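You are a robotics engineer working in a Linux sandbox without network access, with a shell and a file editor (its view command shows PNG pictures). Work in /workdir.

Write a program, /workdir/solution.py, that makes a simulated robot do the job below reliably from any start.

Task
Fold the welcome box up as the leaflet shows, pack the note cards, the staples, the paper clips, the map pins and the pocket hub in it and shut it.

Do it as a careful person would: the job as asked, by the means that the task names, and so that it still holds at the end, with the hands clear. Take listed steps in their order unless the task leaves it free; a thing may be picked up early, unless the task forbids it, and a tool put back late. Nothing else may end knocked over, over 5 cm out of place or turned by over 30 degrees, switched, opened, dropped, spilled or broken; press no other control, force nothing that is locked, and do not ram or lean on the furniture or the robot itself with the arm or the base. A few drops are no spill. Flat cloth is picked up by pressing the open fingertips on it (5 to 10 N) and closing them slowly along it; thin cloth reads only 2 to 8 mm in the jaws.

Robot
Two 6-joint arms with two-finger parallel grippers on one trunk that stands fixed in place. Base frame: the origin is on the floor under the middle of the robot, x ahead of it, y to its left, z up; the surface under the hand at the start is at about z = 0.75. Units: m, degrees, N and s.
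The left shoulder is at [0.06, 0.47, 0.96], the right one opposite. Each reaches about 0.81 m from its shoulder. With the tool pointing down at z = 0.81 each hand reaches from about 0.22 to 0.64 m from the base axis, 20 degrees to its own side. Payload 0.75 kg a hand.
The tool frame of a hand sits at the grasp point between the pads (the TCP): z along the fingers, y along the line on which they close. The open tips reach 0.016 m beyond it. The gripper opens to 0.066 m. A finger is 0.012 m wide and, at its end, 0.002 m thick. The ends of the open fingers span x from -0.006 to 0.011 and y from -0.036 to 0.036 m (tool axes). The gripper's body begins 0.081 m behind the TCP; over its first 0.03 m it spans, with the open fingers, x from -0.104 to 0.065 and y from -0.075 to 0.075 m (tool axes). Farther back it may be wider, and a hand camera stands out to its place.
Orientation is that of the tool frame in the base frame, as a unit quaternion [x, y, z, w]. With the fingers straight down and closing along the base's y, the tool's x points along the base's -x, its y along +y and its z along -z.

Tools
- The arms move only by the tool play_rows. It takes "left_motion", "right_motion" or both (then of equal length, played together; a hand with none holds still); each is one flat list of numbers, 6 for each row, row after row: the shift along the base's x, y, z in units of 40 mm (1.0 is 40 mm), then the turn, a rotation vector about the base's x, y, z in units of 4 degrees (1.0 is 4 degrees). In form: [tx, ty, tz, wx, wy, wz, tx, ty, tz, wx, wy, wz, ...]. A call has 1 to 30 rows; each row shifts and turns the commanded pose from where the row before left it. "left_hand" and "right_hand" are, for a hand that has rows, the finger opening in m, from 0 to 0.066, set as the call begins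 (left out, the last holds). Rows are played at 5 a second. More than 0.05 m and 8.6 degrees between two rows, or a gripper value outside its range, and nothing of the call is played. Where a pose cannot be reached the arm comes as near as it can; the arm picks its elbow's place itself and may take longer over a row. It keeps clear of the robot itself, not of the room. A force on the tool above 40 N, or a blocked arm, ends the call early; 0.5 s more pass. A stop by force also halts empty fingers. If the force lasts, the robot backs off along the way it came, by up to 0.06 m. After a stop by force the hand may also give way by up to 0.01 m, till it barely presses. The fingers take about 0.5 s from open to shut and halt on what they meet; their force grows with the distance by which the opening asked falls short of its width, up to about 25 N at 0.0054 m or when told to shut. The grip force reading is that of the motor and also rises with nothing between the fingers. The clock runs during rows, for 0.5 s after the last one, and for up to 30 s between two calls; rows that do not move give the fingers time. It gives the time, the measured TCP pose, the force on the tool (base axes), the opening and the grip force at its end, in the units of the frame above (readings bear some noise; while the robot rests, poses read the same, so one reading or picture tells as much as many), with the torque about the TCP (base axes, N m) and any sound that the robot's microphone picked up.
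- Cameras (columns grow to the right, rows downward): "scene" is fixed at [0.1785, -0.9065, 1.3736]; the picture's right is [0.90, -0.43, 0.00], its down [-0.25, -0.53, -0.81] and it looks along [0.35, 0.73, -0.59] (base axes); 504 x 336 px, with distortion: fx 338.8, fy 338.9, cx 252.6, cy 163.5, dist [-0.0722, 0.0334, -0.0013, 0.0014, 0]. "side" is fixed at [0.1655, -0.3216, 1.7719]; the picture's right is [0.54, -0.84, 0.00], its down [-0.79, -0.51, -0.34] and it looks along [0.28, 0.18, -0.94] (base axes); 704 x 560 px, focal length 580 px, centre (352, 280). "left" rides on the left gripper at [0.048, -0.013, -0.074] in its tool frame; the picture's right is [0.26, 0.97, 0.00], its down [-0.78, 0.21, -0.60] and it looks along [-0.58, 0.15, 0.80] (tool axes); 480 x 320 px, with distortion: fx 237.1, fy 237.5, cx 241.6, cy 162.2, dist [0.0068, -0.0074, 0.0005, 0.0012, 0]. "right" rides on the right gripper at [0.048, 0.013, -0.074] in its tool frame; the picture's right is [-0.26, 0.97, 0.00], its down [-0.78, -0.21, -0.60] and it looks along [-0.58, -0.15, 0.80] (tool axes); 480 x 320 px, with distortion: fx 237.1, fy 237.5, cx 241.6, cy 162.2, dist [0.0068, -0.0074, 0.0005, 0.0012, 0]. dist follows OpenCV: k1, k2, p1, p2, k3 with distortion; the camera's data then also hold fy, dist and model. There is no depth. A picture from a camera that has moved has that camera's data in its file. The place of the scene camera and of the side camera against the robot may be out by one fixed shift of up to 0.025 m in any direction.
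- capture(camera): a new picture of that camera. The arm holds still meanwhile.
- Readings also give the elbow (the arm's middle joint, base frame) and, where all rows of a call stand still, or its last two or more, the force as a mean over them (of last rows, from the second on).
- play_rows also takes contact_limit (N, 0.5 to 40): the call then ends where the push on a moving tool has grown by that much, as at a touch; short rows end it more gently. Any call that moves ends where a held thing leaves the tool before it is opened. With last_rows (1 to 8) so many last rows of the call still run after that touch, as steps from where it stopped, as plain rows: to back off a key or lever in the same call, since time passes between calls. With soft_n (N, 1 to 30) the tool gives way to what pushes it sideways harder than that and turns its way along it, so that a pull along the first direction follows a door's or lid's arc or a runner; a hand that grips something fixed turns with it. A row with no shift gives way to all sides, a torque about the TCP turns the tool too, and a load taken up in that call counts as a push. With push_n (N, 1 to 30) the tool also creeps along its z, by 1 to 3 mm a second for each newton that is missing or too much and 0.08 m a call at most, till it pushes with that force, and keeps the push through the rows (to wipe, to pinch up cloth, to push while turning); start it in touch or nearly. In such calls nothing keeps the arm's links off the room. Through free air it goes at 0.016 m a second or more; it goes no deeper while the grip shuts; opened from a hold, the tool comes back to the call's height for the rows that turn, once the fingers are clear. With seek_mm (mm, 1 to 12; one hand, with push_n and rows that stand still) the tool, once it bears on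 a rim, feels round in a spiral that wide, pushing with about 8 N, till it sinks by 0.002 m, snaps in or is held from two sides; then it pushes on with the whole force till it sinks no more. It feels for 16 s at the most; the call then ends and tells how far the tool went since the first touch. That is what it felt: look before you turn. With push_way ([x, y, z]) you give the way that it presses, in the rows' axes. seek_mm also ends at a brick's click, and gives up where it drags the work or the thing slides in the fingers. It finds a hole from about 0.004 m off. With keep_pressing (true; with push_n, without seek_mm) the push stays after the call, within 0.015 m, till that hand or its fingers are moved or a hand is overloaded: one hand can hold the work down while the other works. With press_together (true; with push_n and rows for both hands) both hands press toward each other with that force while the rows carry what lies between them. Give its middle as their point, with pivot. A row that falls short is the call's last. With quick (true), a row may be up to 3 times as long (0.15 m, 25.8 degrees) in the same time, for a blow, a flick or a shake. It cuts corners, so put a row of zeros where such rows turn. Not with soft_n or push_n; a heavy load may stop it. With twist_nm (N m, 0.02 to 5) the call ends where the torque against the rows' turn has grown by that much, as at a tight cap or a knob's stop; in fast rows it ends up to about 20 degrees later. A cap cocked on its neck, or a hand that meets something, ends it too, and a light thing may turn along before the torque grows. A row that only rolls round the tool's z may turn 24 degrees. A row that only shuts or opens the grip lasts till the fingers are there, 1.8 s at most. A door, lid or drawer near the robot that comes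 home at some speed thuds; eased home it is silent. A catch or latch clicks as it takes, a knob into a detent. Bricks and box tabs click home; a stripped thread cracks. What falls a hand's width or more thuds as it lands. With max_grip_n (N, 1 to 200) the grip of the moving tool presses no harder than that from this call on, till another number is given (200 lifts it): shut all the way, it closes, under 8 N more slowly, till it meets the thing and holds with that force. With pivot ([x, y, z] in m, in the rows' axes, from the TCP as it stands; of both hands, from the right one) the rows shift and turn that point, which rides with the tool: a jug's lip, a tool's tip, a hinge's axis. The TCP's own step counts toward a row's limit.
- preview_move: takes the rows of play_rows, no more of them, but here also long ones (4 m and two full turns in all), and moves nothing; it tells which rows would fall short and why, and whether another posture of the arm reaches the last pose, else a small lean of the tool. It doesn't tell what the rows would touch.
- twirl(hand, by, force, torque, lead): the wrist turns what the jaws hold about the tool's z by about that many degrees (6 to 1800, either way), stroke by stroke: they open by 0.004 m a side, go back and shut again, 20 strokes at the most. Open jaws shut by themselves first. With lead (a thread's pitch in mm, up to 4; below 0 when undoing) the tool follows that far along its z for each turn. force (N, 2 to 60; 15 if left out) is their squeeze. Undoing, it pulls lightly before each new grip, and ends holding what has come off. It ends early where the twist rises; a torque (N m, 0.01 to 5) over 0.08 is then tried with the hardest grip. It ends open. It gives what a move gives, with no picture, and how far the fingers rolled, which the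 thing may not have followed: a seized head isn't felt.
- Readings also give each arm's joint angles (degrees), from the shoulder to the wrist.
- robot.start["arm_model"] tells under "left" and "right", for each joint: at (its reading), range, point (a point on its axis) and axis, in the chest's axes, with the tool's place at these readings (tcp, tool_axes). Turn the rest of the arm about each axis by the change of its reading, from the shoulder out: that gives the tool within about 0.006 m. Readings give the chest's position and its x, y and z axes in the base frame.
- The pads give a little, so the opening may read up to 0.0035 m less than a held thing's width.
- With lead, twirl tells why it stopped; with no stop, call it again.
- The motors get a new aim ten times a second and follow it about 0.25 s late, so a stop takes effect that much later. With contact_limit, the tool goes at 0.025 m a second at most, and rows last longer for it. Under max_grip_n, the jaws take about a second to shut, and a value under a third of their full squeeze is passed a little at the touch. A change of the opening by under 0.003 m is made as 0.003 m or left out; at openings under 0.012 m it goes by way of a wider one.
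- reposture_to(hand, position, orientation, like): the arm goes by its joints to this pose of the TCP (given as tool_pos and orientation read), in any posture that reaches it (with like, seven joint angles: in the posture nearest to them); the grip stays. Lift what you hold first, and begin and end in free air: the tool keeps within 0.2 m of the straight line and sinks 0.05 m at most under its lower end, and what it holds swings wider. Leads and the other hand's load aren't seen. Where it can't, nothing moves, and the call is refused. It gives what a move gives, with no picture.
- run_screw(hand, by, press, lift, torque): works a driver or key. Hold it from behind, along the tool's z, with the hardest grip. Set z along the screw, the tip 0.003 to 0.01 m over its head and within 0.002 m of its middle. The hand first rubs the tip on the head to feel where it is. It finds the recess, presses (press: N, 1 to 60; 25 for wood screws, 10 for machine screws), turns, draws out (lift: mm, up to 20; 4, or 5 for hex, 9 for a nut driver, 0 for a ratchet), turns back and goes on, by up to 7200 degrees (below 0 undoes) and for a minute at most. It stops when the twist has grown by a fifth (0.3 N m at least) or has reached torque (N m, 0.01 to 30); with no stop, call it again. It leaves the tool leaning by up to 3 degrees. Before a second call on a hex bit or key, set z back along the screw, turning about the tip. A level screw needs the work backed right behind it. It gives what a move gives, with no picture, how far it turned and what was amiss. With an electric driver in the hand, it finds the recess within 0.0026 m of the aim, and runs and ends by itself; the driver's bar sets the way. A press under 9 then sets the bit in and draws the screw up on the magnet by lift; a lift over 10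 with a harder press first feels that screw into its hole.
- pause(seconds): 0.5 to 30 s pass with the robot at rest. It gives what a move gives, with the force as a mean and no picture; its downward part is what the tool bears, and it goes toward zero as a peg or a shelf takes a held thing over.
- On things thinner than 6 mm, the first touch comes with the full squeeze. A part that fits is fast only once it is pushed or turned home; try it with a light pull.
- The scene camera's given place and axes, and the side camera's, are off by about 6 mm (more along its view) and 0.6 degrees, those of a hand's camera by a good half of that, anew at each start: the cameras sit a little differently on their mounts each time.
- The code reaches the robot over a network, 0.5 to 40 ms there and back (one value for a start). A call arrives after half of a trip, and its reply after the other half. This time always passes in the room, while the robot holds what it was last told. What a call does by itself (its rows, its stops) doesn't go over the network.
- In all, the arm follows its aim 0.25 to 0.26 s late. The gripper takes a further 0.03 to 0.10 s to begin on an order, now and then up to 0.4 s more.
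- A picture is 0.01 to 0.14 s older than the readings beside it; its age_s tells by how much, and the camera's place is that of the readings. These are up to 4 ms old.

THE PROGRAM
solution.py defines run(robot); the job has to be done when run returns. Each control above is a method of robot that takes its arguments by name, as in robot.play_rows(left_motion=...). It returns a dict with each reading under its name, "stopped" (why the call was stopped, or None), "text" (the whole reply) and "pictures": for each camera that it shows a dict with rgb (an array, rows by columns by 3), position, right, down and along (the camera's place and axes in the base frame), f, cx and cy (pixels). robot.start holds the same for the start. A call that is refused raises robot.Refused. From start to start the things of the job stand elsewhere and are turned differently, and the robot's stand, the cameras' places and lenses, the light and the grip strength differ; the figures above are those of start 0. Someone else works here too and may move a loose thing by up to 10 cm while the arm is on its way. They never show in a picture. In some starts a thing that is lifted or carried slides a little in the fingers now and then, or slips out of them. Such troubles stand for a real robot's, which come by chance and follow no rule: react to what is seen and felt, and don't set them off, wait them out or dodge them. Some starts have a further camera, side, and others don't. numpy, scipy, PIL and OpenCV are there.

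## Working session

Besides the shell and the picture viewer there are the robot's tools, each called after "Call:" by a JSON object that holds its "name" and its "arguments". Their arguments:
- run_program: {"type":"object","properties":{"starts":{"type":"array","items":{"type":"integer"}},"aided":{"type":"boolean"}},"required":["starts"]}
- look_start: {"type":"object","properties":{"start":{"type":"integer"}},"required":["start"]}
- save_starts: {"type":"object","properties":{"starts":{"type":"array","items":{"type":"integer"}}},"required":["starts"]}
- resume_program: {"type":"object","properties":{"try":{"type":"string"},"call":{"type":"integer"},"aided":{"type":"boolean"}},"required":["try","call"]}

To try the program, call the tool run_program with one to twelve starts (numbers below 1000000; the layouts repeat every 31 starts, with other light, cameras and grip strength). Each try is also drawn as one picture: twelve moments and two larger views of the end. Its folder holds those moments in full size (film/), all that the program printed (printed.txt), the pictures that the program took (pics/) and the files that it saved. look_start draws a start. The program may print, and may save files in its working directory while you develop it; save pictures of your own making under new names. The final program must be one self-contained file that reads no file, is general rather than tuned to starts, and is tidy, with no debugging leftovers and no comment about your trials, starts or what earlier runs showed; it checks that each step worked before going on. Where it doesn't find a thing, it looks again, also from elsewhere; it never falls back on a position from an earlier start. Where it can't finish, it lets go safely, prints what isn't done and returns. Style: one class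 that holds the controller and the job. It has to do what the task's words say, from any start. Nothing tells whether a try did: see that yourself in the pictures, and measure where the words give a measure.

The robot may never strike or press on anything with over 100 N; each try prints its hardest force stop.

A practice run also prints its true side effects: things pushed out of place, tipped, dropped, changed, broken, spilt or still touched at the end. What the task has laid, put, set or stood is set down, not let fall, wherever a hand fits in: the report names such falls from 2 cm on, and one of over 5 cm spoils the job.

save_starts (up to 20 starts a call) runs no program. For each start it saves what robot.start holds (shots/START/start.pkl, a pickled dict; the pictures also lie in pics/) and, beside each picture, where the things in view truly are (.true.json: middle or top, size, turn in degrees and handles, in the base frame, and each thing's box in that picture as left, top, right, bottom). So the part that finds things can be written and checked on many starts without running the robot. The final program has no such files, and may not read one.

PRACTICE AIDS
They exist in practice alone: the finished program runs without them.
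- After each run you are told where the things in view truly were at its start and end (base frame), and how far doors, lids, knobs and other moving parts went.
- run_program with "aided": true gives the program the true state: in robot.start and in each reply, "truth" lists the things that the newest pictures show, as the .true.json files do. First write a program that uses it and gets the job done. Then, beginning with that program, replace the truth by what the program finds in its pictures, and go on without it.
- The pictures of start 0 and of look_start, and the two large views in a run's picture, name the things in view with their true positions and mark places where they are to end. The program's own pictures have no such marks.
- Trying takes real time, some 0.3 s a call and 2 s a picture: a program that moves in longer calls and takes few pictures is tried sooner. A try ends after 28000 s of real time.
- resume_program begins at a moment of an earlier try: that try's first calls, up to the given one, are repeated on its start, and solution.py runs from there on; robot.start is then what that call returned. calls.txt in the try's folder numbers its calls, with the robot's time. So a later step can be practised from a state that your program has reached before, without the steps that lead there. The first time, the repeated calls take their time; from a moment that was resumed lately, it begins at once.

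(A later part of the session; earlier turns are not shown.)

```bash
cd /workdir && sed -n 300,315p p/1geom.py; cat p/1see.py
```

```text
    """How far points lie outside a box with these corners; below zero inside it."""
    over = np.maximum(np.asarray(low) - points, points - np.asarray(high))
    return norm(np.maximum(over, 0), axis=-1) + np.minimum(over.max(-1), 0)


def jaw_gap(length, pin, angle, tilt):
    """The opening that holds a panel at an angle, one fingertip resting this far inside its crease."""
    a, t = rad(angle), rad(tilt)
    if angle - tilt > 84:                                 # the other one's tip is on the panel's face
        return (BOARD / 2 * (1 + np.cos(a)) + pin * np.sin(a)) / np.sin(a - t)
    return (pin * np.cos(t) + length * np.cos(a - t) + BOARD / 2 * (np.sin(a - t) - np.sin(t))
            - 0.1 * (length * np.sin(a - t) - pin * np.sin(t)))


class Trouble(Exception):
    """A step can't be done or didn't work."""


def blank_edges():
    """Short pieces of the blank's outline, creases and slots; fold names the panel that a crease turns."""
    pieces, names = [], list(PANELS)
    lines = [("floor", (x, -0.0765), (x + 0.034, -0.0765), True) for x in (-0.073, 0.039)]
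    lines += [(name, a, b, False) for name, panel in PANELS.items() for a, b in zip(panel.outline, np.roll(panel.outline, -1, 0))]
    for name, a, b, slot in lines:
        run = np.subtract(b, a)
        n, out = round(norm(run) / 0.014), unit((run[1], -run[0]))
        for middle in (a + run * (i + 0.5) / n for i in range(n)):
            beside = [other for other, panel in PANELS.items() if name in (panel.parent, other) or other == PANELS[name].parent
                      if cv2.pointPolygonTest(np.float32(panel.outline), tuple(middle + 0.001 * out), False) > 0]
            fold = -1 if slot or not beside else max(names.index(name), names.index(beside[0]))
            pieces.append((names.index(name), fold, slot, (*middle, BOARD / 2), (*run / n, 0), (*out, 0)))
    return Rec(**{key: np.array(column) for key, column in zip(("panel", "fold", "slot", "middle", "run", "out"), zip(*pieces))})


def view_of(picture):
    """A picture without distortion, with its camera and the logarithm of its brightness where that isn't black."""
    K = np.array([[picture["f"], 0, picture["cx"]], [0, picture.get("fy", picture["f"]), picture["cy"]], [0, 0, 1]])
    rgb = cv2.undistort(picture["rgb"], K, np.array(picture.get("dist", np.zeros(5)), float)).astype(np.float32)
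    grey = rgb @ np.float32([0.2, 0.35, 0.45])
    black = cv2.morphologyEx(np.uint8(cv2.blur(grey, (3, 3)) < 0.27 * np.percentile(grey, 85)), cv2.MORPH_OPEN, np.ones((7, 7)))
    shade = np.where(cv2.dilate(black, np.ones((5, 5))), np.nan, np.log(grey + 8))
    R = Rotation.from_matrix(np.c_[picture["right"], picture["down"], picture["along"]]).as_matrix()
    return Rec(rgb=rgb, shade=shade, hidden=np.zeros_like(grey), K=K, pose=pose(picture["position"], R))


def project(view, points, camera=None):
    rays = apply(inverse(view.pose if camera is None else camera), points) @ view.K.T
    return rays[..., :2] / np.maximum(rays[..., 2:], 1e-3)


def sample(image, pixels):
    values = cv2.remap(image, np.float32(pixels).reshape(len(pixels), -1, 2), None, cv2.INTER_LINEAR, borderValue=[np.nan] * 3)
    return values.reshape(pixels.shape[:-1] + image.shape[2:])


def grid(low, high, cell, z=TABLE):
    """Points of a level plane, with x by rows and y by columns."""
    return np.stack(np.meshgrid(*(np.arange(a, b, cell) for a, b in zip(low, high)), [z], indexing="ij"), -1)[:, :, 0]


def on_panels(place, angles, panels, points):
    frames = np.array(list(panel_frames(place, angles).values()))[panels]
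    return np.einsum("nij,nj->ni", frames[:, :3, :3], points) + frames[:, :3, 3]


def edges_in_sight(eye, place, angles):
    """The pieces of edge that show from a point: as a dark line, as the end of the white, or as a change of shade."""
    frames = panel_frames(place, angles)
    eyes = np.array([apply(inverse(frame), eye) for frame in frames.values()])
    ray = eyes[EDGES.panel] - EDGES.middle
    outward, folds = (ray * EDGES.out).sum(1), np.array([*angles.values(), 90])[EDGES.fold]
    cut = (EDGES.fold < 0) & ~EDGES.slot & (outward > 0.35 * abs(ray[:, 2]))
    point = EDGES.middle + np.outer(~cut * np.sign(ray[:, 2]), (0, 0, BOARD / 2))
    room = on_panels(place, angles, EDGES.panel, point)
    groove = (abs(folds) <= 35) & (EDGES.fold == EDGES.panel) & (ray[:, 2] > 0) & (point[:, 1] > -0.08)
    shows = (groove | (abs(folds) > 35)) & np.isfinite(room[:, 0])
    for panel, frame, there in zip(PANELS.values(), frames.values(), eyes):
        local = apply(inverse(frame), room)
        share = (BOARD / 2 - local[:, 2]) / (there[2] - local[:, 2] + 1e-9)
        through = local + share[:, None] * (there - local)
        shows &= ~((abs(share - 0.5) < 0.5) & (outside(through, *panel.extent) < 0) & (abs(local[:, 2] - BOARD / 2) > 1e-5))
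    kind = np.select((cut | EDGES.slot, groove, (EDGES.fold < 0) & (apply(inverse(place), room)[:, 2] < 0.008)), (LINE, GROOVE, RIM), STEP)
    return Rec(panel=EDGES.panel[shows], point=point[shows], run=EDGES.run[shows], out=EDGES.out[shows], kind=kind[shows],
               free=EDGES.fold[shows] < 0)


def edge_maps(shade):
    """How strongly each kind of edge shows in a picture, for sixteen directions across it."""
    known = np.float32(np.isfinite(shade))
    smooth = cv2.GaussianBlur(np.nan_to_num(shade), (0, 0), 1.1) / (cv2.GaussianBlur(known, (0, 0), 1.1) + 1e-6)
    known, maps = cv2.erode(known, np.ones((3, 3))), []
    for a in np.arange(16) * np.pi / 8:
        def across(image):
            return np.tensordot(np.float32([np.cos(a), np.sin(a)]), np.gradient(image), 1)

        u, v = np.tensordot(rot_z(-a)[:2, :2], np.mgrid[-4:5, -4:5], 1)
        kernel = np.exp(-2 * u ** 2) * (abs(v) < 4.1)
        slope = cv2.filter2D(across(smooth), -1, kernel / kernel.sum())
        maps.append([cv2.dilate(np.clip(strength * known, 0, 1), np.ones((2, 2))) for strength in (30 * across(slope), -35 * slope, 20 * abs(slope))])
    maps = np.float32(maps)
    return np.float32([[m - cv2.blur(m, (21, 21)) * known for m in kinds] for kinds in maps])


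def search_box(view, places, angles, reach, cell):
    """Tries places of the box with all level shifts within reach; gives the best one and its score."""
    eye, low = view.pose[:3, 3], places[0][:2, 3] - reach - 0.37
    maps = edge_maps(sample(view.shade, project(view, grid(low, places[0][:2, 3] + reach + 0.37, cell))))
    shifts, best = [np.arange(-r, r, cell) for r in np.broadcast_to(reach, 2)], (-1, None)
    for place in places:
        seen = edges_in_sight(eye, place, angles)
        middle, end, out = (on_panels(place, angles, seen.panel, seen.point + d) for d in (0, seen.run, 0.001 * seen.out))
        scale = (eye[2] - TABLE) / np.maximum(eye[2] - middle[:, 2], 0.02)
        middle, end, out = (eye[:2] + (p - eye)[:, :2] * (eye[2] - TABLE) / np.maximum(eye[2] - p[:, 2:], 0.02) for p in (middle, end, out))
        normal = (end - middle) @ [[0, 1], [-1, 0]]
        normal *= np.sign((normal * (out - middle)).sum(1))[:, None]
        way = np.round(np.arctan2(normal[:, 1], normal[:, 0]) * 8 / np.pi).astype(int) % 16
        rows, columns = (np.clip((middle[:, k, None] + np.outer(scale, shifts[k]) - low[k]) / cell + 1, 0, maps.shape[2 + k] - 1).astype(int) for k in (0, 1))
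        rows = ((way * 3 + seen.kind % 3)[:, None] * maps.shape[2] + rows) * maps.shape[3]
        score = np.tensordot(np.float32(WEIGHT[seen.kind]), maps.take(rows[:, :, None] + columns[:, None]), 1)
        i, j = np.unravel_index(score.argmax(), score.shape)
        if score[i, j] > best[0]:
            best = score[i, j], pose((shifts[0][i], shifts[1][j], 0)) @ place
    return best[::-1]


def find_edges(view, camera, place, angles, reach):
    """Looks up to reach pixels across each piece of edge; gives where it is found and how clearly."""
    seen = edges_in_sight(camera[:3, 3], place, angles)
    middle, end, out = (project(view, on_panels(place, angles, seen.panel, seen.point + d), camera) for d in (0, 0.1 * seen.run, 0.001 * seen.out))
    normal = (end - middle) @ [[0, 1], [-1, 0]]
    normal *= (np.where((normal * (out - middle)).sum(1) < 0, -1, 1) / (norm(normal, axis=1) + 1e-9))[:, None]
    steps = np.arange(-reach - 5, reach + 5.1, 0.5)
    profile = sample(view.shade, middle[:, None, None] + steps[:, None, None] * normal[:, None, None]
                     + np.linspace(-4.5, 4.5, 9)[:, None] * (end - middle)[:, None, None]).mean(2)
    slope = np.gradient(gaussian_filter1d(profile, 1.5, truncate=2.5), axis=1)
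    narrow, wide = (np.gradient(gaussian_filter1d(slope, width, truncate=2), axis=1) for width in (1.5, 3.5))
    strength = np.choose(seen.kind[:, None], (110 * narrow, -70 * slope, 70 * abs(slope), 550 * wide))
    a, b, c = strength[:, 9:-11], strength[:, 10:-10], strength[:, 11:-9]
    rating = np.where((b > a) & (b >= c), np.minimum(b, 2) * np.exp(-(steps[10:-10] / reach) ** 2), 0)
    k, n = rating.argmax(1), np.arange(len(rating))
    shift = steps[10 + k] + np.nan_to_num(0.25 * (a - c) / np.minimum(a - 2 * b + c, -1e-6))[n, k].clip(-0.5, 0.5)
    seen.normal, seen.pixel, seen.open = normal, middle + shift[:, None] * normal, np.isfinite(b[:, b.shape[1] // 2])
    apart = middle[:, None] - middle
    alone = seen.open / np.exp(-(apart ** 2).sum(2) / 30 - (apart * normal).sum(2) ** 2 / 9).sum(1)
    seen.worth = alone * WEIGHT[seen.kind]
    seen.weight = seen.worth * np.where(rating[n, k] > 0, np.clip(1.3 * b[n, k] - 0.3, 0, 1), 0)
    found = np.nan_to_num(b[n, k] * np.exp(-(shift / reach) ** 2)) * (rating[n, k] > 0)
    seen.clarity = (alone * seen.free) @ (np.minimum(found, 1) - 0.4 + (seen.kind == LINE) * np.clip(found / 2 - 1, 0, 1))
    return seen


def finger_corners(views):
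    """The pixels of the open fingertips' inner corners: the fingers are what is dark in all of a hand's pictures."""
    light, view = np.max([view.rgb.mean(2) / np.percentile(view.rgb, 85) for view in views], 0), views[0]
    corners = []
    for corner in CORNERS:
        near, beyond = project(view, [corner, corner * (1.2, 0.96, 1)], view.seat)
        pixels = grid(near - 30, near + 30, 0.25)[..., :2]
        pixels = pixels[sample(light, pixels) < 0.62]
        corners.append(pixels[np.argsort(pixels @ (beyond - near))[-12:]].mean(0) if len(pixels) else near)
    return np.array(corners)


def doubts_of(camera_shift, camera_turn, box_shift, box_turn, angles=0):
    """How far each value of a fit may be off, from metres and degrees."""
    return 1e-6 + np.r_[[camera_shift] * 3, [rad(camera_turn)] * 3, box_shift, box_shift, rad(box_turn), np.broadcast_to(angles, len(PANELS))]


def fit_box(view, place, angles, doubts):
    """Fits the camera (6 values), the box's place (3) and its angles to the edges in a picture, each within its doubt."""
    def state(x):
        x = x * doubts
        return (view.pose @ pose(x[:3], rot_matrix(x[3:6])), place @ pose((*x[6:8], 0), rot_z(x[8])),
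                {name: a + d for (name, a), d in zip(angles.items(), x[9:])})

    def misses(x):
        camera, *box = state(x)
        return ((project(view, on_panels(*box, seen.panel, seen.point), camera) - seen.pixel) * seen.normal).sum(1)

    x, ones = np.zeros(len(doubts)), np.eye(len(doubts))
    for reach in (7, 5, 4, 3, 2.5, 2.5):
        seen = find_edges(view, *state(x), reach)
        miss = misses(x)
        slopes, step = np.array([(misses(x + 0.01 * d) - miss) * 100 for d in ones]).T, 0 * x
        for width in (0.6, 0.35, 0.25, 0.25):
            weight = 2 * seen.weight ** 2 / (1 + ((miss + slopes @ step) / (width * reach)) ** 2) ** 2
            known = slopes.T * weight @ slopes
            step = -np.linalg.solve(known + ones, slopes.T @ (weight * miss) + x)
        x = x + step
    camera, place, angles = state(x)
    hits = seen.weight * (abs(miss + slopes @ step) < 1)
    return Rec(camera=camera, place=place, angles=angles, known=known / np.outer(doubts, doubts), seen=seen, miss=miss + slopes @ step,
               doubts=doubts * np.sqrt(np.diag(np.linalg.inv(known + ones))), hits=hits.sum(),
               share=hits.sum() / (seen.worth.sum() + 1e-6))


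def looks_like(view, colour):
    """The logarithm of a picture's colours, and how well each pixel has this hue, or is dark and has none."""
    logs = np.log(view.rgb / np.percentile(view.rgb, 90, axis=(0, 1)) + 0.08) + view.hidden[..., None]
    hue = cv2.blur(np.nan_to_num(logs - logs.mean(2, keepdims=True)), (3, 3))
    if colour is None:
        logs[cv2.dilate(cv2.blur(norm(hue, axis=2), (3, 3)), np.ones((7, 7))) > 0.27] = np.nan
        return np.float32(logs), np.float32(logs.mean(2) < -0.35)
    return np.float32(logs), np.float32(np.clip(25 * (hue @ unit(colour) - 0.8 * norm(hue, axis=2)) - 0.6, 0, 1))


def find_good(view, good, near, reach):
    """Looks for a block's edges and colour within reach of a pose, in its plane; gives a score up to 1 and the block's pose."""
    logs, match = looks_like(view, good.colour)

    def best_shift(frame, reach, cell):
        def flat(image, z):
            onto = view.K @ (inverse(view.pose) @ frame)[:3] @ [[0, cell, -n * cell], [cell, 0, -n * cell], [0, 0, z], [0, 0, 1]]
            return cv2.warpPerspective(image, onto, (2 * n + 1,) * 2, flags=cv2.INTER_LINEAR | cv2.WARP_INVERSE_MAP, borderValue=[np.nan] * 3)

        def edges(image, axis):
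            order, piece = 1 - 2 * axis, round(0.008 / cell) * 2 + 1
            slope = norm(cv2.blur(np.nan_to_num(np.gradient(image, axis=axis)), (piece, 1)[::order]), axis=2)
            return cv2.blur(slope / (slope + 0.1), (2 * halves[1 - axis] - piece, 1)[::order])

        n, halves, score = int((reach + good.size[0] / 2) / cell), [round(size / 2 / cell) for size in good.size[:2]], 0
        top, foot, eye = flat(logs, good.size[2]), flat(logs, 0), apply(inverse(frame), view.pose[:3, 3])
        for axis, half in enumerate(halves):
            upper, lower = edges(top, axis), edges(foot, axis)
            for side in (1, -1):
                shows = np.expand_dims(np.clip((side * (eye[axis] - np.arange(-n, n + 1) * cell) - half * cell) / 0.04, 0, 0.5), 1 - axis)
                score = score + np.roll(upper + shows * (lower - upper), -side * half, axis) / 4
        if good.colour is None:                           # it hardly shows on the tray but for a light line of print
            line = cv2.blur(np.nan_to_num(top.mean(2)), (round(0.004 / cell) + 1, round(0.006 / cell) * 2 + 1))
            line = np.maximum(0, line - np.max([np.roll(line, round(aside / cell), 1) for aside in (-0.011, -0.006, 0.006, 0.011)], 0))
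            score = 0.9 * score + 0.4 * np.min([np.roll(line / (line + 0.1), round(along / cell), 0) for along in (-0.01, 0, 0.01)], 0)
        score *= np.minimum(1, 1.6 * cv2.blur(np.nan_to_num(flat(match, good.size[2])), (2 * halves[1] - 3, 2 * halves[0] - 3)))
        score -= 0.03 * np.add.outer(*[(np.arange(-n, n + 1) * cell / reach) ** 2] * 2)
        return Rec(score=score.max(), pose=frame @ pose((*(np.array(np.unravel_index(score.argmax(), score.shape)) - n) * cell, 0)))

    for turns, cell in ((range(-90, 90, 4), 0.002), (range(-4, 5), 0.001)):
        found = max((best_shift(near @ pose(R=rot_z(turn)), reach, cell) for turn in rad(turns)), key=lambda found: found.score)
        near, reach = found.pose, 0.008
    return found


LINE, RIM, STEP, GROOVE = range(4)
WEIGHT = np.array([1, 1, 0.45, 0.6])
PANELS = blank_panels()
EDGES = blank_edges()
DOWN = axes((0, 0, -1), (0, 1, 0))
SIGHT = pose((0.048, 0, -0.074), rot_y(rad(-18)))         # the middle of what a hand's camera sees past the fingers
CORNERS = np.array([(0.0078, y, TIP) for y in (-0.0333, 0.0333)])
```

```bash
cd /workdir && cat p/3see.py
```

```text
    # ------------------------------------------------------------------ seeing

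    def snap(self, camera):
        """A new picture; one from a hand gets its true place, and the fingers are blanked out."""
        view = view_of(self.call("capture", camera=camera)["pictures"][camera])
        if camera in self.arm:
            view.hand, view.q, view.read = camera, self.read_joints(camera), view.pose
            view.seat = inverse(self.read_pose(camera)) @ view.read
            points = hand_points(round(self.opening(camera), 3))[0]
            for side in (1, -1):
                finger = apply(self.read_pose(camera), points[(side * points[:, 1] >= 0) & (points[:, 2] > -0.06)])
                cv2.fillConvexPoly(view.hidden, cv2.convexHull(np.int32(project(view, finger))), np.nan)
            view.shade, view.pose = view.shade + view.hidden, self.true_camera(view)
        return view

    def true_camera(self, view):
        arm = self.arm[view.hand]
        return arm.mount @ forward(view.hand, view.q + arm.offset) @ inverse(forward(view.hand, view.q)) @ view.read @ arm.eye

    def viewpoints(self, hand, target, distances, swings=(0,)):
        """Joint angles at which the hand's camera sees a point of the room past the fingers."""
        found = []
        for distance, tilt, swing, roll in product(distances, (-15, 5, 25, 40, 52), swings, range(-150, 151, 30)):
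            q = joints_for(hand, leaning(hand, target, tilt, roll, swing) @ pose((0, 0, TIP - distance)) @ inverse(SIGHT))
            easy = joint_room(q) > 15 and q[4] > rad(20) and (abs(q[:4]) < rad([75, 90, 135, 110])).all()
            if easy and self.room(hand, [q], WIDE, ()) > 0.025:
                found.append(q)
        return found

    def peer(self, hand, target, distance, above, tried=()):
        """A picture of a point from as nearly above another as the arm easily gets, in a posture unlike the tried views'."""
        options = [q for q in self.viewpoints(hand, target, (distance, distance + 0.06)) if all(norm(q - view.q) > 0.8 for view in tried)]
        if not options:
            raise Trouble(f"the {hand} hand gets no new view")
        q = min(options, key=lambda q: norm(q - self.arm[hand].q) + 8 * norm((forward(hand, q) @ SIGHT)[:2, 3] - above[:2]))
        self.travel(hand, forward(hand, q), opening=WIDE, max_grip_n=200)
        return self.snap(hand)

    def survey(self):
        """Finds the blank, and learns from pictures of it how far the joints and the hands' cameras are off."""
        for hand in SHOULDER:
            self.sync(hand)
        for attempt in range(3):
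            for hand in SHOULDER:
                self.park(hand)
            scene = self.snap("side" if attempt == 1 and "side" in self.robot.start["pictures"] else "scene")
            places = [pose((0.45, 0, TABLE), rot_z(rad(a))) for a in range(0, 360, 2)]
            self.place = search_box(scene, places, self.angle, np.array([0.2, 0.45]), 0.004)[0]
            views = [view for hand in SHOULDER for view in self.circle_blank(hand)]
            if self.calibrate(views):
                rough = search_box(scene, [self.place], self.angle, 0.06, 0.004)[0]
                scene.pose = self.place @ inverse(rough) @ scene.pose
                scene.pose = fit_box(scene, self.place, self.angle, doubts_of(0.01, 0.5, 0, 0)).camera
                self.map_table(views + [scene])
                return self.map_table(views + [scene, self.peer(nearer_hand(self.tray), self.tray[:3, 3], 0.36, self.tray[:3, 3])])
        raise Trouble("the blank isn't to be found")

    def circle_blank(self, hand):
        """Pictures of the flat blank from postures that are far apart."""
        target = min(apply(self.place, [(0, -0.03, 0), (0, 0.06, 0)]), key=lambda point: norm(point - SHOULDER[hand]))
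        options = [q for q in self.viewpoints(hand, target, (0.28, 0.38, 0.45), (-60, 0, 60)) if forward(hand, q)[2, 3] > TABLE + 0.17]
        chosen, views = options[:1], []
        while 0 < len(chosen) < 8:
            chosen.append(max(options, key=lambda q: norm((q - chosen) * (1, 1, 1, 1, 1, 0.6), axis=1).min()))
        for q in sorted(chosen, key=lambda q: q[5]):
            with suppress(Trouble):
                self.travel(hand, forward(hand, q), opening=WIDE)
                views.append(self.snap(hand))
        self.park(hand)
        return views

    def place_view(self, view):
        """Works out from where against the flat blank a picture was taken; tells whether that came out clearly."""
        view.pose = self.true_camera(view)
        places = [self.place @ pose((0, 0, z), rot_matrix(rad(turn)))
                  for z, *turn in product((0, -0.013, 0.013), (0, -3.5, 3.5), (0, -3.5, 3.5), range(-8, 9, 2))]
        view.pose = self.place @ inverse(search_box(view, places, self.angle, 0.09, 0.003)[0]) @ view.pose
        for _ in range(2):
            fit = fit_box(view, self.place, self.angle, doubts_of(0.02, 3.5, 0, 0))
            view.pose = fit.camera
        spread = np.linalg.inv(fit.known[:6, :6] + np.eye(6)) + np.diag(doubts_of(0.0007, 0.13, 0, 0)[:6] ** 2)
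        view.from_blank, view.trust = inverse(self.place) @ fit.camera, np.linalg.cholesky(np.linalg.inv(spread))
        return fit.hits > 35 and fit.share > 0.58

    def calibrate(self, views):
        """Fits the arms' mounts and zero errors, the cameras' seats and the blank's place; tells whether the pictures agree."""
        def misses(x):
            self.place = rough @ pose((*0.03 * x[:2], 0), rot_z(0.03 * x[2]))
            for (hand, arm), own in zip(self.arm.items(), x[3:].reshape(2, 6, 3)):
                arm.offset = np.r_[0.012 * own[0], 0.04 * own[1]]
                arm.eye = pose((0.004, 0.004, 0.006) * own[2], rot_matrix(0.006 * own[3]))
                arm.mount = pose(SHOULDER[hand] + (0.007, 0.007, 0.003) * own[4], rot_matrix(0.006 * own[5])) @ pose(-SHOULDER[hand])
            errors = [inverse(self.place @ view.from_blank) @ self.true_camera(view) for view in placed]
            return np.reshape([np.r_[E[:3, 3], rot_vector(E[:3, :3])] @ view.trust for E, view in zip(errors, placed)], (-1, 6))

        def all_misses(x):
            return np.r_[x, misses(x).ravel(), np.ravel([project(own[0], CORNERS, own[0].seat @ self.arm[own[0].hand].eye) - pixels
                                                         for own, pixels in zip(by_hand, corners)])]

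        rough, placed = self.place, []
        by_hand = [own for own in ([view for view in views if view.hand == hand] for hand in SHOULDER) if len(own) > 3]
        corners = [finger_corners(own) for own in by_hand]
        for _ in range(2):
            placed += [view for view in views if not any(view is other for other in placed) and self.place_view(view)]
            while placed:
                off = norm(misses(least_squares(all_misses, np.zeros(39), method="lm").x), axis=1)
                if off.max() < 7:
                    break
                del placed[off.argmax()]
        self.p("cal", *off.round().astype(int))
        for view in views:
            view.pose = self.true_camera(view)
        return all(sum(view.hand == hand for view in placed) >= 5 for hand in SHOULDER)

    def map_table(self, views):
        """Finds the table's near edge and the tray: what is dark from everywhere isn't the table's top."""
        cell, low = 0.004, np.array([0.1, -0.7])
        points = grid(low, (0.85, 0.7), cell)
        around = apply(self.place, grid((-0.13, -0.16), (0.13, 0.3), 0.01, 0))
        light = np.fmax.reduce([sample(view.rgb.min(2), project(view, points))
                                / np.nanpercentile(sample(view.rgb.min(2), project(view, around)), 85) for view in views])
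        top, ys = np.clip(light, 0.55, 0.8), np.linspace(-0.5, 0.3, 80)

        def rise(line):
            rows, columns = (np.polyval(line, ys) - low[0]) / cell, (ys - low[1]) / cell
            return np.nansum(sample(top, np.dstack([columns, rows + 2])) - sample(top, np.dstack([columns, rows - 2])))

        self.near_limit = ys, np.polyval(max(product(np.arange(-0.3, 0.3, 0.01), np.arange(0.12, 0.42, cell)), key=rise), ys)
        dark = np.float32(light < 0.65) * (points[..., 0] > np.interp(points[..., 1], *self.near_limit))
        spots, window = [], grid((-0.2, -0.2), (0.201, 0.201), cell, 0)
        for turn in rad(range(0, 180, 2)):
            gap = outside(window @ rot_z(turn), -TRAY, TRAY)
            match = cv2.filter2D(dark, -1, np.float32(np.clip(-gap / 0.006, -1, 1) * (gap < 0.02)))
            match = cv2.blur(match, (5, 5)) * (norm(points - self.place[:3, 3], axis=2) < 0.5) * (points[..., 0] < 0.62)
            spots.append((match.max(), pose(points.reshape(-1, 3)[match.argmax()], rot_z(turn))))
        self.tray = max(spots, key=lambda spot: spot[0])[1]
        self.light = light

        # The table is known to be free as far back as the blank and the tray lie.
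        blank = apply(self.place, grid((-0.149, -0.16), (0.15, 0.3), 0.0149, 0)).reshape(-1, 3)
        taken = np.vstack([blank, apply(self.tray, grid(-TRAY[:2] - 0.03, TRAY[:2] + 0.03, 0.01, 0)).reshape(-1, 3)])
        self.far_limit = ys, [np.max(taken[:, 0] + 0.03 - 0.6 * abs(taken[:, 1] - y), initial=max(0.555, x + 0.33)) for y, x in zip(*self.near_limit)]

    def track(self, view, expected, names, reach):
        """Fits the box to a picture, starting with and without the named panels, which may stand otherwise than expected."""
        places = [self.place @ pose(R=rot_z(a)) for a in np.arange(-6 * reach, 6.01 * reach, 0.025)]
        fits = []
        for angles in (expected, expected | dict.fromkeys(names, np.nan))[:1 + bool(names)]:
            loose = {name: 0.2 if angle == 0 else 2 for name, angle in angles.items()}
            place = search_box(view, places, angles, reach, 0.002)[0]
            place, angles = fit_box(view, place, angles, doubts_of(0.0006, 0.1, 0.005, 2, [*loose.values()])).place, dict(expected)
            for name in names:
                def clarity(angle):
                    return find_edges(view, view.pose, place, angles | {name: angle}, 2.5).clarity - 0.02 * abs(angle - expected[name])

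                least = max(-50 if "ear" in name else -3, angles[name] - 80)
                angles[name], loose[name] = max(np.arange(least, min(125, angles[name] + 35), 2.0), key=clarity), 8
            fits.append(fit_box(view, place, angles, doubts_of(0.0006, 0.1, 0.005, 2, [*loose.values()])))
        fit = max(fits, key=lambda fit: fit.hits * fit.share)
        fit.sure = (fit.share > 0.6 and fit.hits > 20 and fit.doubts[6:8].max() < 0.0015
                    and all(doubt < (3.5 if angle > 55 else 7) for doubt, angle in zip(fit.doubts[9:], fit.angles.values())))
        fit.angles |= {name: angle for name, angle in expected.items() if name not in names and not 0 < angle < 75}
        return fit

    def look(self, hand, *names, states=({},)):
        """Finds the box again, how the named panels stand and which state it is in; in doubt, from elsewhere too."""
        frames = panel_frames(self.place, self.angle)
        target = np.mean([apply(frames[name], np.mean(PANELS[name].extent, 0)) for name in ("floor", *names[:1])], 0)
        above = apply(self.crease(names[0], 0, True), (0.04 if "ear" in names[0] else 0.17, 0, 0)) if names else target
        views = []
        for distance, reach in ((0.3, 0.035), (0.3, 0.06), (0.38, 0.13), (0.33, 0.13), (0.27, 0.13)):
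            views.append(self.peer(hand, target, distance, above, views))
            fits = [self.track(views[-1], self.angle | state, names, reach) for state in states]
            fit = max(fits, key=lambda fit: fit.hits * fit.share)
            if fit.sure:
                self.place, self.angle = fit.place, fit.angles
                return views[-1]
        raise Trouble("the box can't be made out")
```

```bash
cd /workdir && cat p/4job.py p/5front.py
```

```text
    # ------------------------------------------------------------------ moving and holding the box

    def crease(self, name, along=0.0, turned=False):
        """The frame on a panel's crease, fixed to its parent or turned with it: x outward, z toward the box's inside."""
        panel = PANELS[name]
        return panel_frames(self.place, self.angle)[name if turned else panel.parent] @ panel.crease @ pose((0, along, 0))

    def arrange(self, plan):
        """Slides the box to the nearest place where the plan finds a good way, and gives that way."""
        for slack in (0, 8, 16, 24):
            place, way = self.search_places(plan, slack, 1.8) or self.search_places(plan, slack, 0.7) or (None, None)
            if place is self.place:
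                self.make_room(way.hand, way.path)
                return way
            if place is None:
                break
            self.shift_box(place)
        raise Trouble("there is no place where the hands get at the box")

    def search_places(self, plan, slack, stride):
        """Tries the places that the box can be slid to, nearest first, skipping those within a stride of a bad one."""
        here, rim = self.place, on_panels(pose(), self.angle, EDGES.panel[::3], EDGES.middle[::3])

        def room(place):
            return min(self.furniture_room(apply(place, rim), TABLE + 0.02) - 0.01,
                       self.table_room(apply(place, [(0, -0.08, 0), (0, 0.08, 0)])).min() - 0.045)

        moves = np.array(list(product(np.arange(-16, 17) * 0.015, np.arange(-13, 14) * 0.03, rad(range(-176, 177, 8)) if self.handles() else [0])))
        moves = moves[np.argsort(norm(moves * SHIFT_COST, axis=1))]
        least, skip, found, best = min(0, room(here)), np.zeros(len(moves), bool), None, 2 * POOR
        for i, (x, y, turn) in enumerate(moves):
            cost = 3 + norm(moves[i] * SHIFT_COST) if i else 0
            if GOOD - slack - cost <= best:
                break
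            place = pose((x, y, 0)) @ here @ pose(R=rot_z(turn)) if i else here
            if skip[i] or room(place) < least or any(room(blend(here, place, s)) < least - 0.003 for s in np.linspace(0.1, 0.9, 7)):
                continue
            cost += 300 * max(0, -room(place)) * (i > 0)
            self.place, self.bar = place, max(POOR, best + cost - 4)
            way = plan()
            self.place, self.bar = here, POOR
            if not way or (i and not self.shift_way(place)):
                skip |= norm((moves - moves[i]) * SHIFT_COST, axis=1) < stride
            elif (score := min(way.score + slack * (i == 0), GOOD - slack) - cost) > best:
                found, best = (place, way), score
            else:
                skip |= norm((moves - moves[i]) * SHIFT_COST, axis=1) < 0.6 * stride
        return found

    def handles(self):
        return [name for name in ("left side", "right side") if self.angle[name] > 75]

    def shift_way(self, goal):
        """To take a standing side near its top, or else to press on the floor, and to slide the box to a place."""
        if self.handles():
            grips = [tip_at(self.crease(name, 0, True), (0.022, 0, 0), axes((-1, lean, -0.1), (0, 0, side)))
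                     for name, side, lean in product(self.handles(), (1, -1), (0, -0.5, 0.5))]
            ways = [Rec(hand=hand, grip=grip, cost=20 + 20 * grip[2, 2]) for hand, grip in product(SHOULDER, grips)]
        else:
            ways = [Rec(hand=hand, grip=leaning(hand, apply(self.place, (x, 0.01, BOARD + 0.0001 * tilt)), tilt), cost=0.1 * tilt + 150 * abs(x))
                    for hand, tilt, x in product(SHOULDER, (0, 20, 35), (0, 0.06, -0.06))]
        return self.best(ways, lambda way, s: blend(self.place, goal, s) @ inverse(self.place) @ way.grip, np.linspace([0], 1, 9), 0.03)

    def shift_box(self, goal):
        way = self.shift_way(goal)
        hand = way.hand
        self.park(OTHER[hand])
        self.travel(hand, pose((0, 0, 0.04)) @ way.grip, opening=0.03 if self.handles() else WIDE, max_grip_n=200)
        self.move(hand, way.grip, speed=0.05)
        if self.handles():
            self.stay(hand, opening=0)
            self.move(hand, *way.poses[1:], speed=0.07, spin=18)
            self.stay(hand, opening=0.024)
        else:
            self.press(hand, 10)
            self.move(hand, *way.poses[1:], speed=0.05, force=3.3 * unit(goal[:3, 3] - self.place[:3, 3]) - (0, 0, 10))
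            self.stay(hand, 2, force=(0, 0, -10))
        self.place = goal
        self.let_go(hand, 0.045)
        self.look(hand)

    def holds_at(self, points):
        """The ways in which a hand could hold the box down at one of these points of it."""
        return [Rec(hand=hand, down=leaning(hand, point + (0, 0, 0.008 * np.sin(rad(tilt))), tilt, 0, swing), cost=0.05 * tilt + 0.4 * i)
                for hand, (i, point), tilt, swing in product(SHOULDER, enumerate(apply(self.place, points)), (10, 28, 38, 46, 54), (0, -30, 30, -60, 60))]

    @staticmethod
    def over(hold, height):
        return pose((0, 0, height)) @ hold.down

    def hold_down(self, hold, newtons):
        self.travel(hold.hand, self.over(hold, 0.02), opening=0.02, max_grip_n=200)
        self.move(hold.hand, hold.down, speed=0.04)
        self.press(hold.hand, newtons)

    def let_go(self, hand, height=0.08):
        """Takes the load off the fingertips without dragging them, and lifts them."""
        start = self.aim(hand)
        inward = unit((SHOULDER[hand] - start[:3, 3]) * (1, 1, 0))
        for lift in ((0, 0, height), (0, 0, height) + 0.3 * height * inward, (0, 0, 0.025), (0, 0, 0.012)):
            poses = [pose((0, 0, z)) @ start for z in (0.0005, 0.001, 0.0015, 0.002, 0.003, 0.006, 0.012) if self.arm[hand].force.any()]
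            if joint_path(hand, in_rows(start, poses + [pose(lift) @ start], 0.1, 30), self.arm[hand].q):
                break
        self.move(hand, *poses, pose(lift) @ start, force=(0, 0, 0))

    # ------------------------------------------------------------------ folding

    def stance(self, way, pin, opening, tilt, z=0.0):
        """One fingertip on the card beside a crease, the other out over the panel, tilted toward the first."""
        z += BOARD / 2 + 0.0015 * np.sin(rad(tilt))
        R, tip = axes((0, 0, -1), (way.side, 0, 0)), (0, -way.side * opening / 2, TIP)
        T = tip_at(way.frame, (-pin, 0, z), rot_y(-rad(tilt)) @ R, tip)
        for _ in range(3 if way.planar and tilt > 0 else 0):
            out = way.frame[:3, :3].T @ (T[:3, 3] - SHOULDER[way.hand])
            lean = np.arctan(out[1] / out[0] * np.sin(rad(tilt)))
            T = tip_at(way.frame, (-pin, 0, z + 0.0055 * abs(np.sin(lean))), rot_y(-rad(tilt)) @ rot_x(lean) @ R, tip)
        return T

    def pinch_way(self, name):
        frame, ways = self.crease(name), []
        for hand, side, planar in product(SHOULDER, (1, -1), (False, True)):
            out = frame[:3, :3].T @ (frame[:3, 3] - SHOULDER[hand])
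            if not planar or abs(out[1]) < 0.4 * out[0]:
                ways.append(Rec(hand=hand, frame=frame, side=side, planar=planar, cost=2 * planar))
        steps = [(0.015, WIDE, 0, 0.06), (0.015, WIDE, -3), (0.019, 0.055, 25), (0.019, 0.055, 50), (0.036, 0.025, 50), (0.052, 0.025, 42)]
        return self.best(ways, self.stance, steps, 0.05)

    def fold(self, name, least, goal):
        """Rolls a panel over, stroke by stroke, till it stays at the least angle or beyond."""
        length = apply(inverse(PANELS[name].crease), np.c_[PANELS[name].outline, PANELS[name].outline[:, 0]])[:, 0].max()
        hold = goal / self.keep
        for _ in range(9):
            angle = self.angle[name]
            if angle >= least:
                return
            way = self.arrange(lambda: self.pinch_way(name))
            self.stroke(way, max(0, angle), length + 0.047 * (name == "wall top"), hold)
            self.angle[name] = min(goal, angle + 29)
            self.look(way.hand, name)
            self.p(name, f"hold {hold:.0f} set {self.angle[name]:.1f} score {way.score:.0f}")
            if angle > 0.8 * goal:
                hold = min(170, hold + (goal - self.angle[name]) / self.keep)
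        raise Trouble(f"the {name} doesn't stay up")

    def stroke(self, way, angle, length, goal):
        """One finger pins the card inside the crease; the other takes the panel by its edge and rolls it over."""
        hand, slides, reach = way.hand, angle > 52, length * np.cos(rad(angle))
        pin = min(1.1 * length, WIDE - reach - 0.009) if slides else min(0.019, WIDE - reach - 0.0045)
        span = min(WIDE, pin + max(0, reach) + 0.009)
        most = deg(np.arcsin(min(0.766, 0.73 * length / pin)))
        lean = -deg((BOARD + 0.0007) / span) if angle < 12 else 0

        def stance(opening, tilt, z=0.0):
            return self.stance(way, pin, opening, tilt, z)

        self.travel(hand, stance(span, lean, 0.012 + length * np.sin(rad(angle))), 0.8, opening=span, max_grip_n=200)
        self.move(hand, stance(span, lean, 0.004), speed=0.06)
        self.move(hand, stance(span, lean), speed=0.02)
        self.press(hand, 22)
        asked = least = jaw_gap(length, pin, goal, most) - 0.001
        if not slides:
            asked = max(least, jaw_gap(length, pin, angle, 0) - 0.02)
            self.move(hand, stance(jaw_gap(length, pin, angle, 0), lean), speed=0.007, opening=asked, max_grip_n=10)
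            self.await_jaws(hand)
        self.note(hand, f"closed pin {pin:.3f}")
        down, usual = 21, np.clip(self.reading[hand + "_ft_force"][2], 21, 24)
        for tilts in np.split(most * np.linspace(0, 1, 25) ** 0.85, (5, 10, 14, 18, 22)):
            span, grip = self.opening(hand), {}
            down = np.clip(down + 0.8 * (usual - self.reading[hand + "_ft_force"][2]), 12, 21)
            if slides:
                asked = max(least, jaw_gap(length, pin, np.interp(tilts[-1], (0, most), (angle + 12, goal)), tilts[-1]) - 0.0025)
                grip = dict(opening=asked, max_grip_n=18 if tilts[-1] < most else 200)
            spans = np.linspace(span, asked + 0.002 if slides else span - 0.002, len(tilts))
            self.move(hand, *map(stance, spans, tilts), force=(0, 0, -down) - way.frame[:3, 0] * tilts[-1] / 20, **grip)
            self.note(hand, f"tilt {tilts[-1]:.0f} asked {asked:.3f}")
        self.wait(7)
        self.stay(hand, force=0.5 * self.arm[hand].force)
        span = min(WIDE, self.opening(hand) + 0.008)
        self.move(hand, *[stance(span, most)] * 2, opening=span, max_grip_n=200, force=(0, 0, -7))
        self.move(hand, *[stance(WIDE, t) for t in np.linspace(most, 0, 9)[1:]], opening=WIDE, spin=40)
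        self.let_go(hand, 0.055)

    @staticmethod
    def turned(way, angle, lift=0.0):
        """A grip on a panel that stands at this angle."""
        return pose((0, 0, lift)) @ way.frame @ pose(R=rot_y(-rad(angle))) @ way.grip

    def ear_way(self, name, goal):
        """To take an ear from above and turn it, while the other hand holds the flat end of the box down."""
        frame = self.crease(name)
        up, x = np.sign(frame[2, 1]), np.sign(PANELS[name].crease[0, 3])
        ways = [Rec(hand=hand, frame=frame, cost=0.2 * lean,
                    grip=tip_at(pose(), (0.038 + 0.0006 * lean, up * 0.002, 0), axes((np.tan(rad(lean)), -up, 0), (0, 0, side))))
                for hand, side, lean in product(SHOULDER, (1, -1), (0, 20) if "front" in name else (0,))]
        points = [(-0.08 * x, -0.165, BOARD), (0, -0.165, BOARD), (0.08 * x, -0.165, BOARD), (-0.06 * x, 0.2, BOARD), (-0.06 * x, 0.26, BOARD)]
        return self.best(ways, self.turned, np.linspace([self.angle[name]], goal, 8), 0, self.holds_at(points))

    def fold_ear(self, name, low, high):
        """Turns an ear past its place, or back from it, till it rests between these angles."""
        goal, over = (low + high) / 2, 0
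        for _ in range(5):
            angle = self.angle[name]
            if low <= angle <= high:
                return
            turn = min(168, (goal + over) / self.keep) if angle < low else goal
            way = self.arrange(lambda: self.ear_way(name, turn))
            hand = way.hand
            self.hold_down(way.hold, 14)
            self.travel(hand, self.turned(way, angle, 0.035), 0.83, opening=0.022, max_grip_n=200)
            self.move(hand, self.turned(way, angle), speed=0.06)
            self.stay(hand, opening=0)
            self.move(hand, *[self.turned(way, a, 0.002) for a in np.linspace(angle, turn, 22)], spin=41)
            self.wait(8)
            self.note(hand, "turned")
            self.move(hand, *[self.turned(way, a, 0.002) for a in np.linspace(turn, goal, 9)[1:]], spin=41)
            self.angle[PANELS[name].parent] = 93.0        # this also sets the side upright again
            way.frame = self.crease(name)
            self.move(hand, self.turned(way, goal), speed=0.015)
            self.stay(hand, opening=0.018)
            self.move(hand, self.turned(way, goal, 0.04))
            self.let_go(way.hold.hand)
            self.angle.update({name: goal, PANELS[name].parent: 89.0})
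            self.look(hand, name)
            self.p(name, f"turn {turn:.0f} set {self.angle[name]:.1f} score {way.score:.0f}")
            over += np.clip(goal - self.angle[name], 0, 6)
        raise Trouble(f"the {name} doesn't stay turned in")

    def fold_pair(self, panel, least, goal):
        for name in sorted(("left " + panel, "right " + panel), key=lambda name: -getattr(self.pinch_way(name), "score", -99)):
            self.persist(lambda: self.fold(name, least, goal), name)

    def turn_ears(self):
        for end, low, high in (("back ear", 87, 96), ("front ear", 84, 90)):
            for name in ("left " + end, "right " + end):
                self.look(nearer_hand(self.place), name)
                self.persist(lambda: self.fold_ear(name, low, high), name)

    # ------------------------------------------------------------------ the front wall

    @staticmethod
    def straddle(way, x, z, tilt, opening):
        """The outer fingertip at this place against a crease, the tool tilted away from the box."""
        R = rot_y(rad(tilt)) @ axes((0, 0, -1), (way.side, 0, 0)) @ rot_y(rad(way.lean * np.interp(tilt, (0, 50), (1, way.stays))))
        return tip_at(way.frame, (x, 0, z), R, (0, way.side * opening / 2, TIP))

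    def straddle_way(self, name, steps, leans, moves):
        ways = [Rec(hand=hand, side=side, lean=lean, stays=stays, frame=frame, cost=0.08 * abs(lean) * (1 + 2 * stays))
                for frame in (self.crease(name, 0.025), self.crease(name, -0.025))
                for hand, side, lean, stays in product(SHOULDER, (1, -1), leans, (0, 0.5)) if lean or not stays]
        return self.best(ways, self.straddle, steps, steps[0][3], self.holds_at(FLOOR_HOLDS), moves)

    def raise_front(self):
        """One finger goes under the inner wall, which is bent up, and lifts it, with the front wall, on an arc."""
        walls = rad(np.linspace(0, 80, 9))
        steps = [(0.112, 0.04, 42, 0.05), (0.106, 0.014, 42, 0.05), (0.08, 0.007, 44, 0.05)]
        for wall in walls:
            x, _, z = rot_y(-wall) @ ((0.048, 0, 0) + rot_y(-rad(self.angle["wall top"] + 14)) @ (0.031, 0, -BOARD / 2))
            steps.append((x, z, 50, 0.05))
        way = self.arrange(lambda: self.straddle_way("front wall", steps, (0, 35, -35), {"front wall": 80, "wall top": 55}))
        hand = way.hand
        self.hold_down(way.hold, 19)
        self.travel(hand, way.poses[0], 0.86, opening=0.05, max_grip_n=200)
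        self.move(hand, *way.poses[1:3], speed=0.05)
        for wall, T in zip(walls, way.poses[3:]):
            self.move(hand, T, speed=0.04, force=way.frame[:3, :3] @ rot_y(-wall - 0.26) @ (0, 0, 4))
            self.catch_up(hand)
            self.note(hand, f"raise {deg(wall):.0f}")
        self.wait(6)
        self.move(hand, self.straddle(way, 0.1, 0.055, 50, 0.05), force=(0, 0, 0))
        self.angle["front wall"] = 44.0
        self.let_go(way.hold.hand)
        self.look(hand, "front wall", "wall top")
        if self.angle["front wall"] < 30:
            raise Trouble("the front wall didn't stay up")

    def lock_front(self):
        """One finger rolls the inner wall over and down; the other holds the front wall upright against it."""
        steps, leans = [step[:4] for step in LOCKING], (0, 20, -20, 35, -35, 45, -45)
        way = self.arrange(lambda: self.straddle_way("front wall", steps, leans, {"front wall": 90, "wall top": 90}))
        self.p("lock", way.hand, way.side, way.lean, way.stays, round(way.score))
        hand = way.hand
        self.hold_down(way.hold, 19)
        self.travel(hand, way.poses[0], 0.88, opening=LOCKING[0][3], max_grip_n=200)
        for T, (*_, opening, inward, down) in zip(way.poses[1:], LOCKING[1:]):
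            self.move(hand, T, speed=0.03, spin=14, force=way.frame[:3, :3] @ (-inward, 0, -down), opening=opening * (opening > 0.01))
            self.catch_up(hand)
            self.note(hand, f"lock {_}")
        for tilt in (6, -7) * 4:                          # rocking the jaws works the tabs over the floor
            self.await_jaws(hand)
            self.note(hand, "squeezed")
            if tilt > 0 and self.opening(hand) < 0.0105:
                break
            self.move(hand, self.straddle(way, 0.002, 0.006, tilt, self.opening(hand)), spin=14, force=(0, 0, 1))
        closed = self.opening(hand) < 0.0115
        self.stay(hand, 10, max_grip_n=9, force=(0, 0, 0))
        self.note(hand, "eased")
        self.stay(hand, opening=0.024 if closed else WIDE, max_grip_n=200)
        self.let_go(hand, 0.06)
        self.let_go(way.hold.hand)
        self.check_front(way.hold.hand, LOCKED if closed else SPRUNG)

    def check_front(self, hand, expected):
        self.angle.update(expected)
        self.look(hand, states=(expected, SPRUNG))
        if self.angle["front wall"] < 75:
            raise Trouble("the front wall sprang open again")

    def press_on(self, point, newtons):
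        """Presses straight down on a point of the box."""
        def plan():
            ways = [Rec(hand=hand, down=tip_at(self.place, point, rot_y(rad(tilt)) @ axes((0, 0, -1), (side, 0, 0)), (0.0025, 0, TIP)), cost=0.2 * abs(tilt))
                    for hand, side, tilt in product(SHOULDER, (1, -1), (0, -15, 15))]
            return self.best(ways, self.over, [[0.04], [0]], 0.02)

        way = self.arrange(plan)
        self.hold_down(way, newtons)
        self.wait(3)
        self.note(way.hand, "pressed")
        self.let_go(way.hand, 0.04)

    def seat_front(self):
        """Locks the front wall, and presses on its top till both tabs have clicked home."""
        if self.angle["front wall"] < 75:
            self.clicks = 0
            self.lock_front()
        for x in (0, 0.056, -0.056):
            self.press_on((x, -0.0756, 0.051), 24)
            self.p("clicks", self.clicks)
            self.check_front(nearer_hand(self.place), SEATED)
            if self.clicks >= 2:
                break
```

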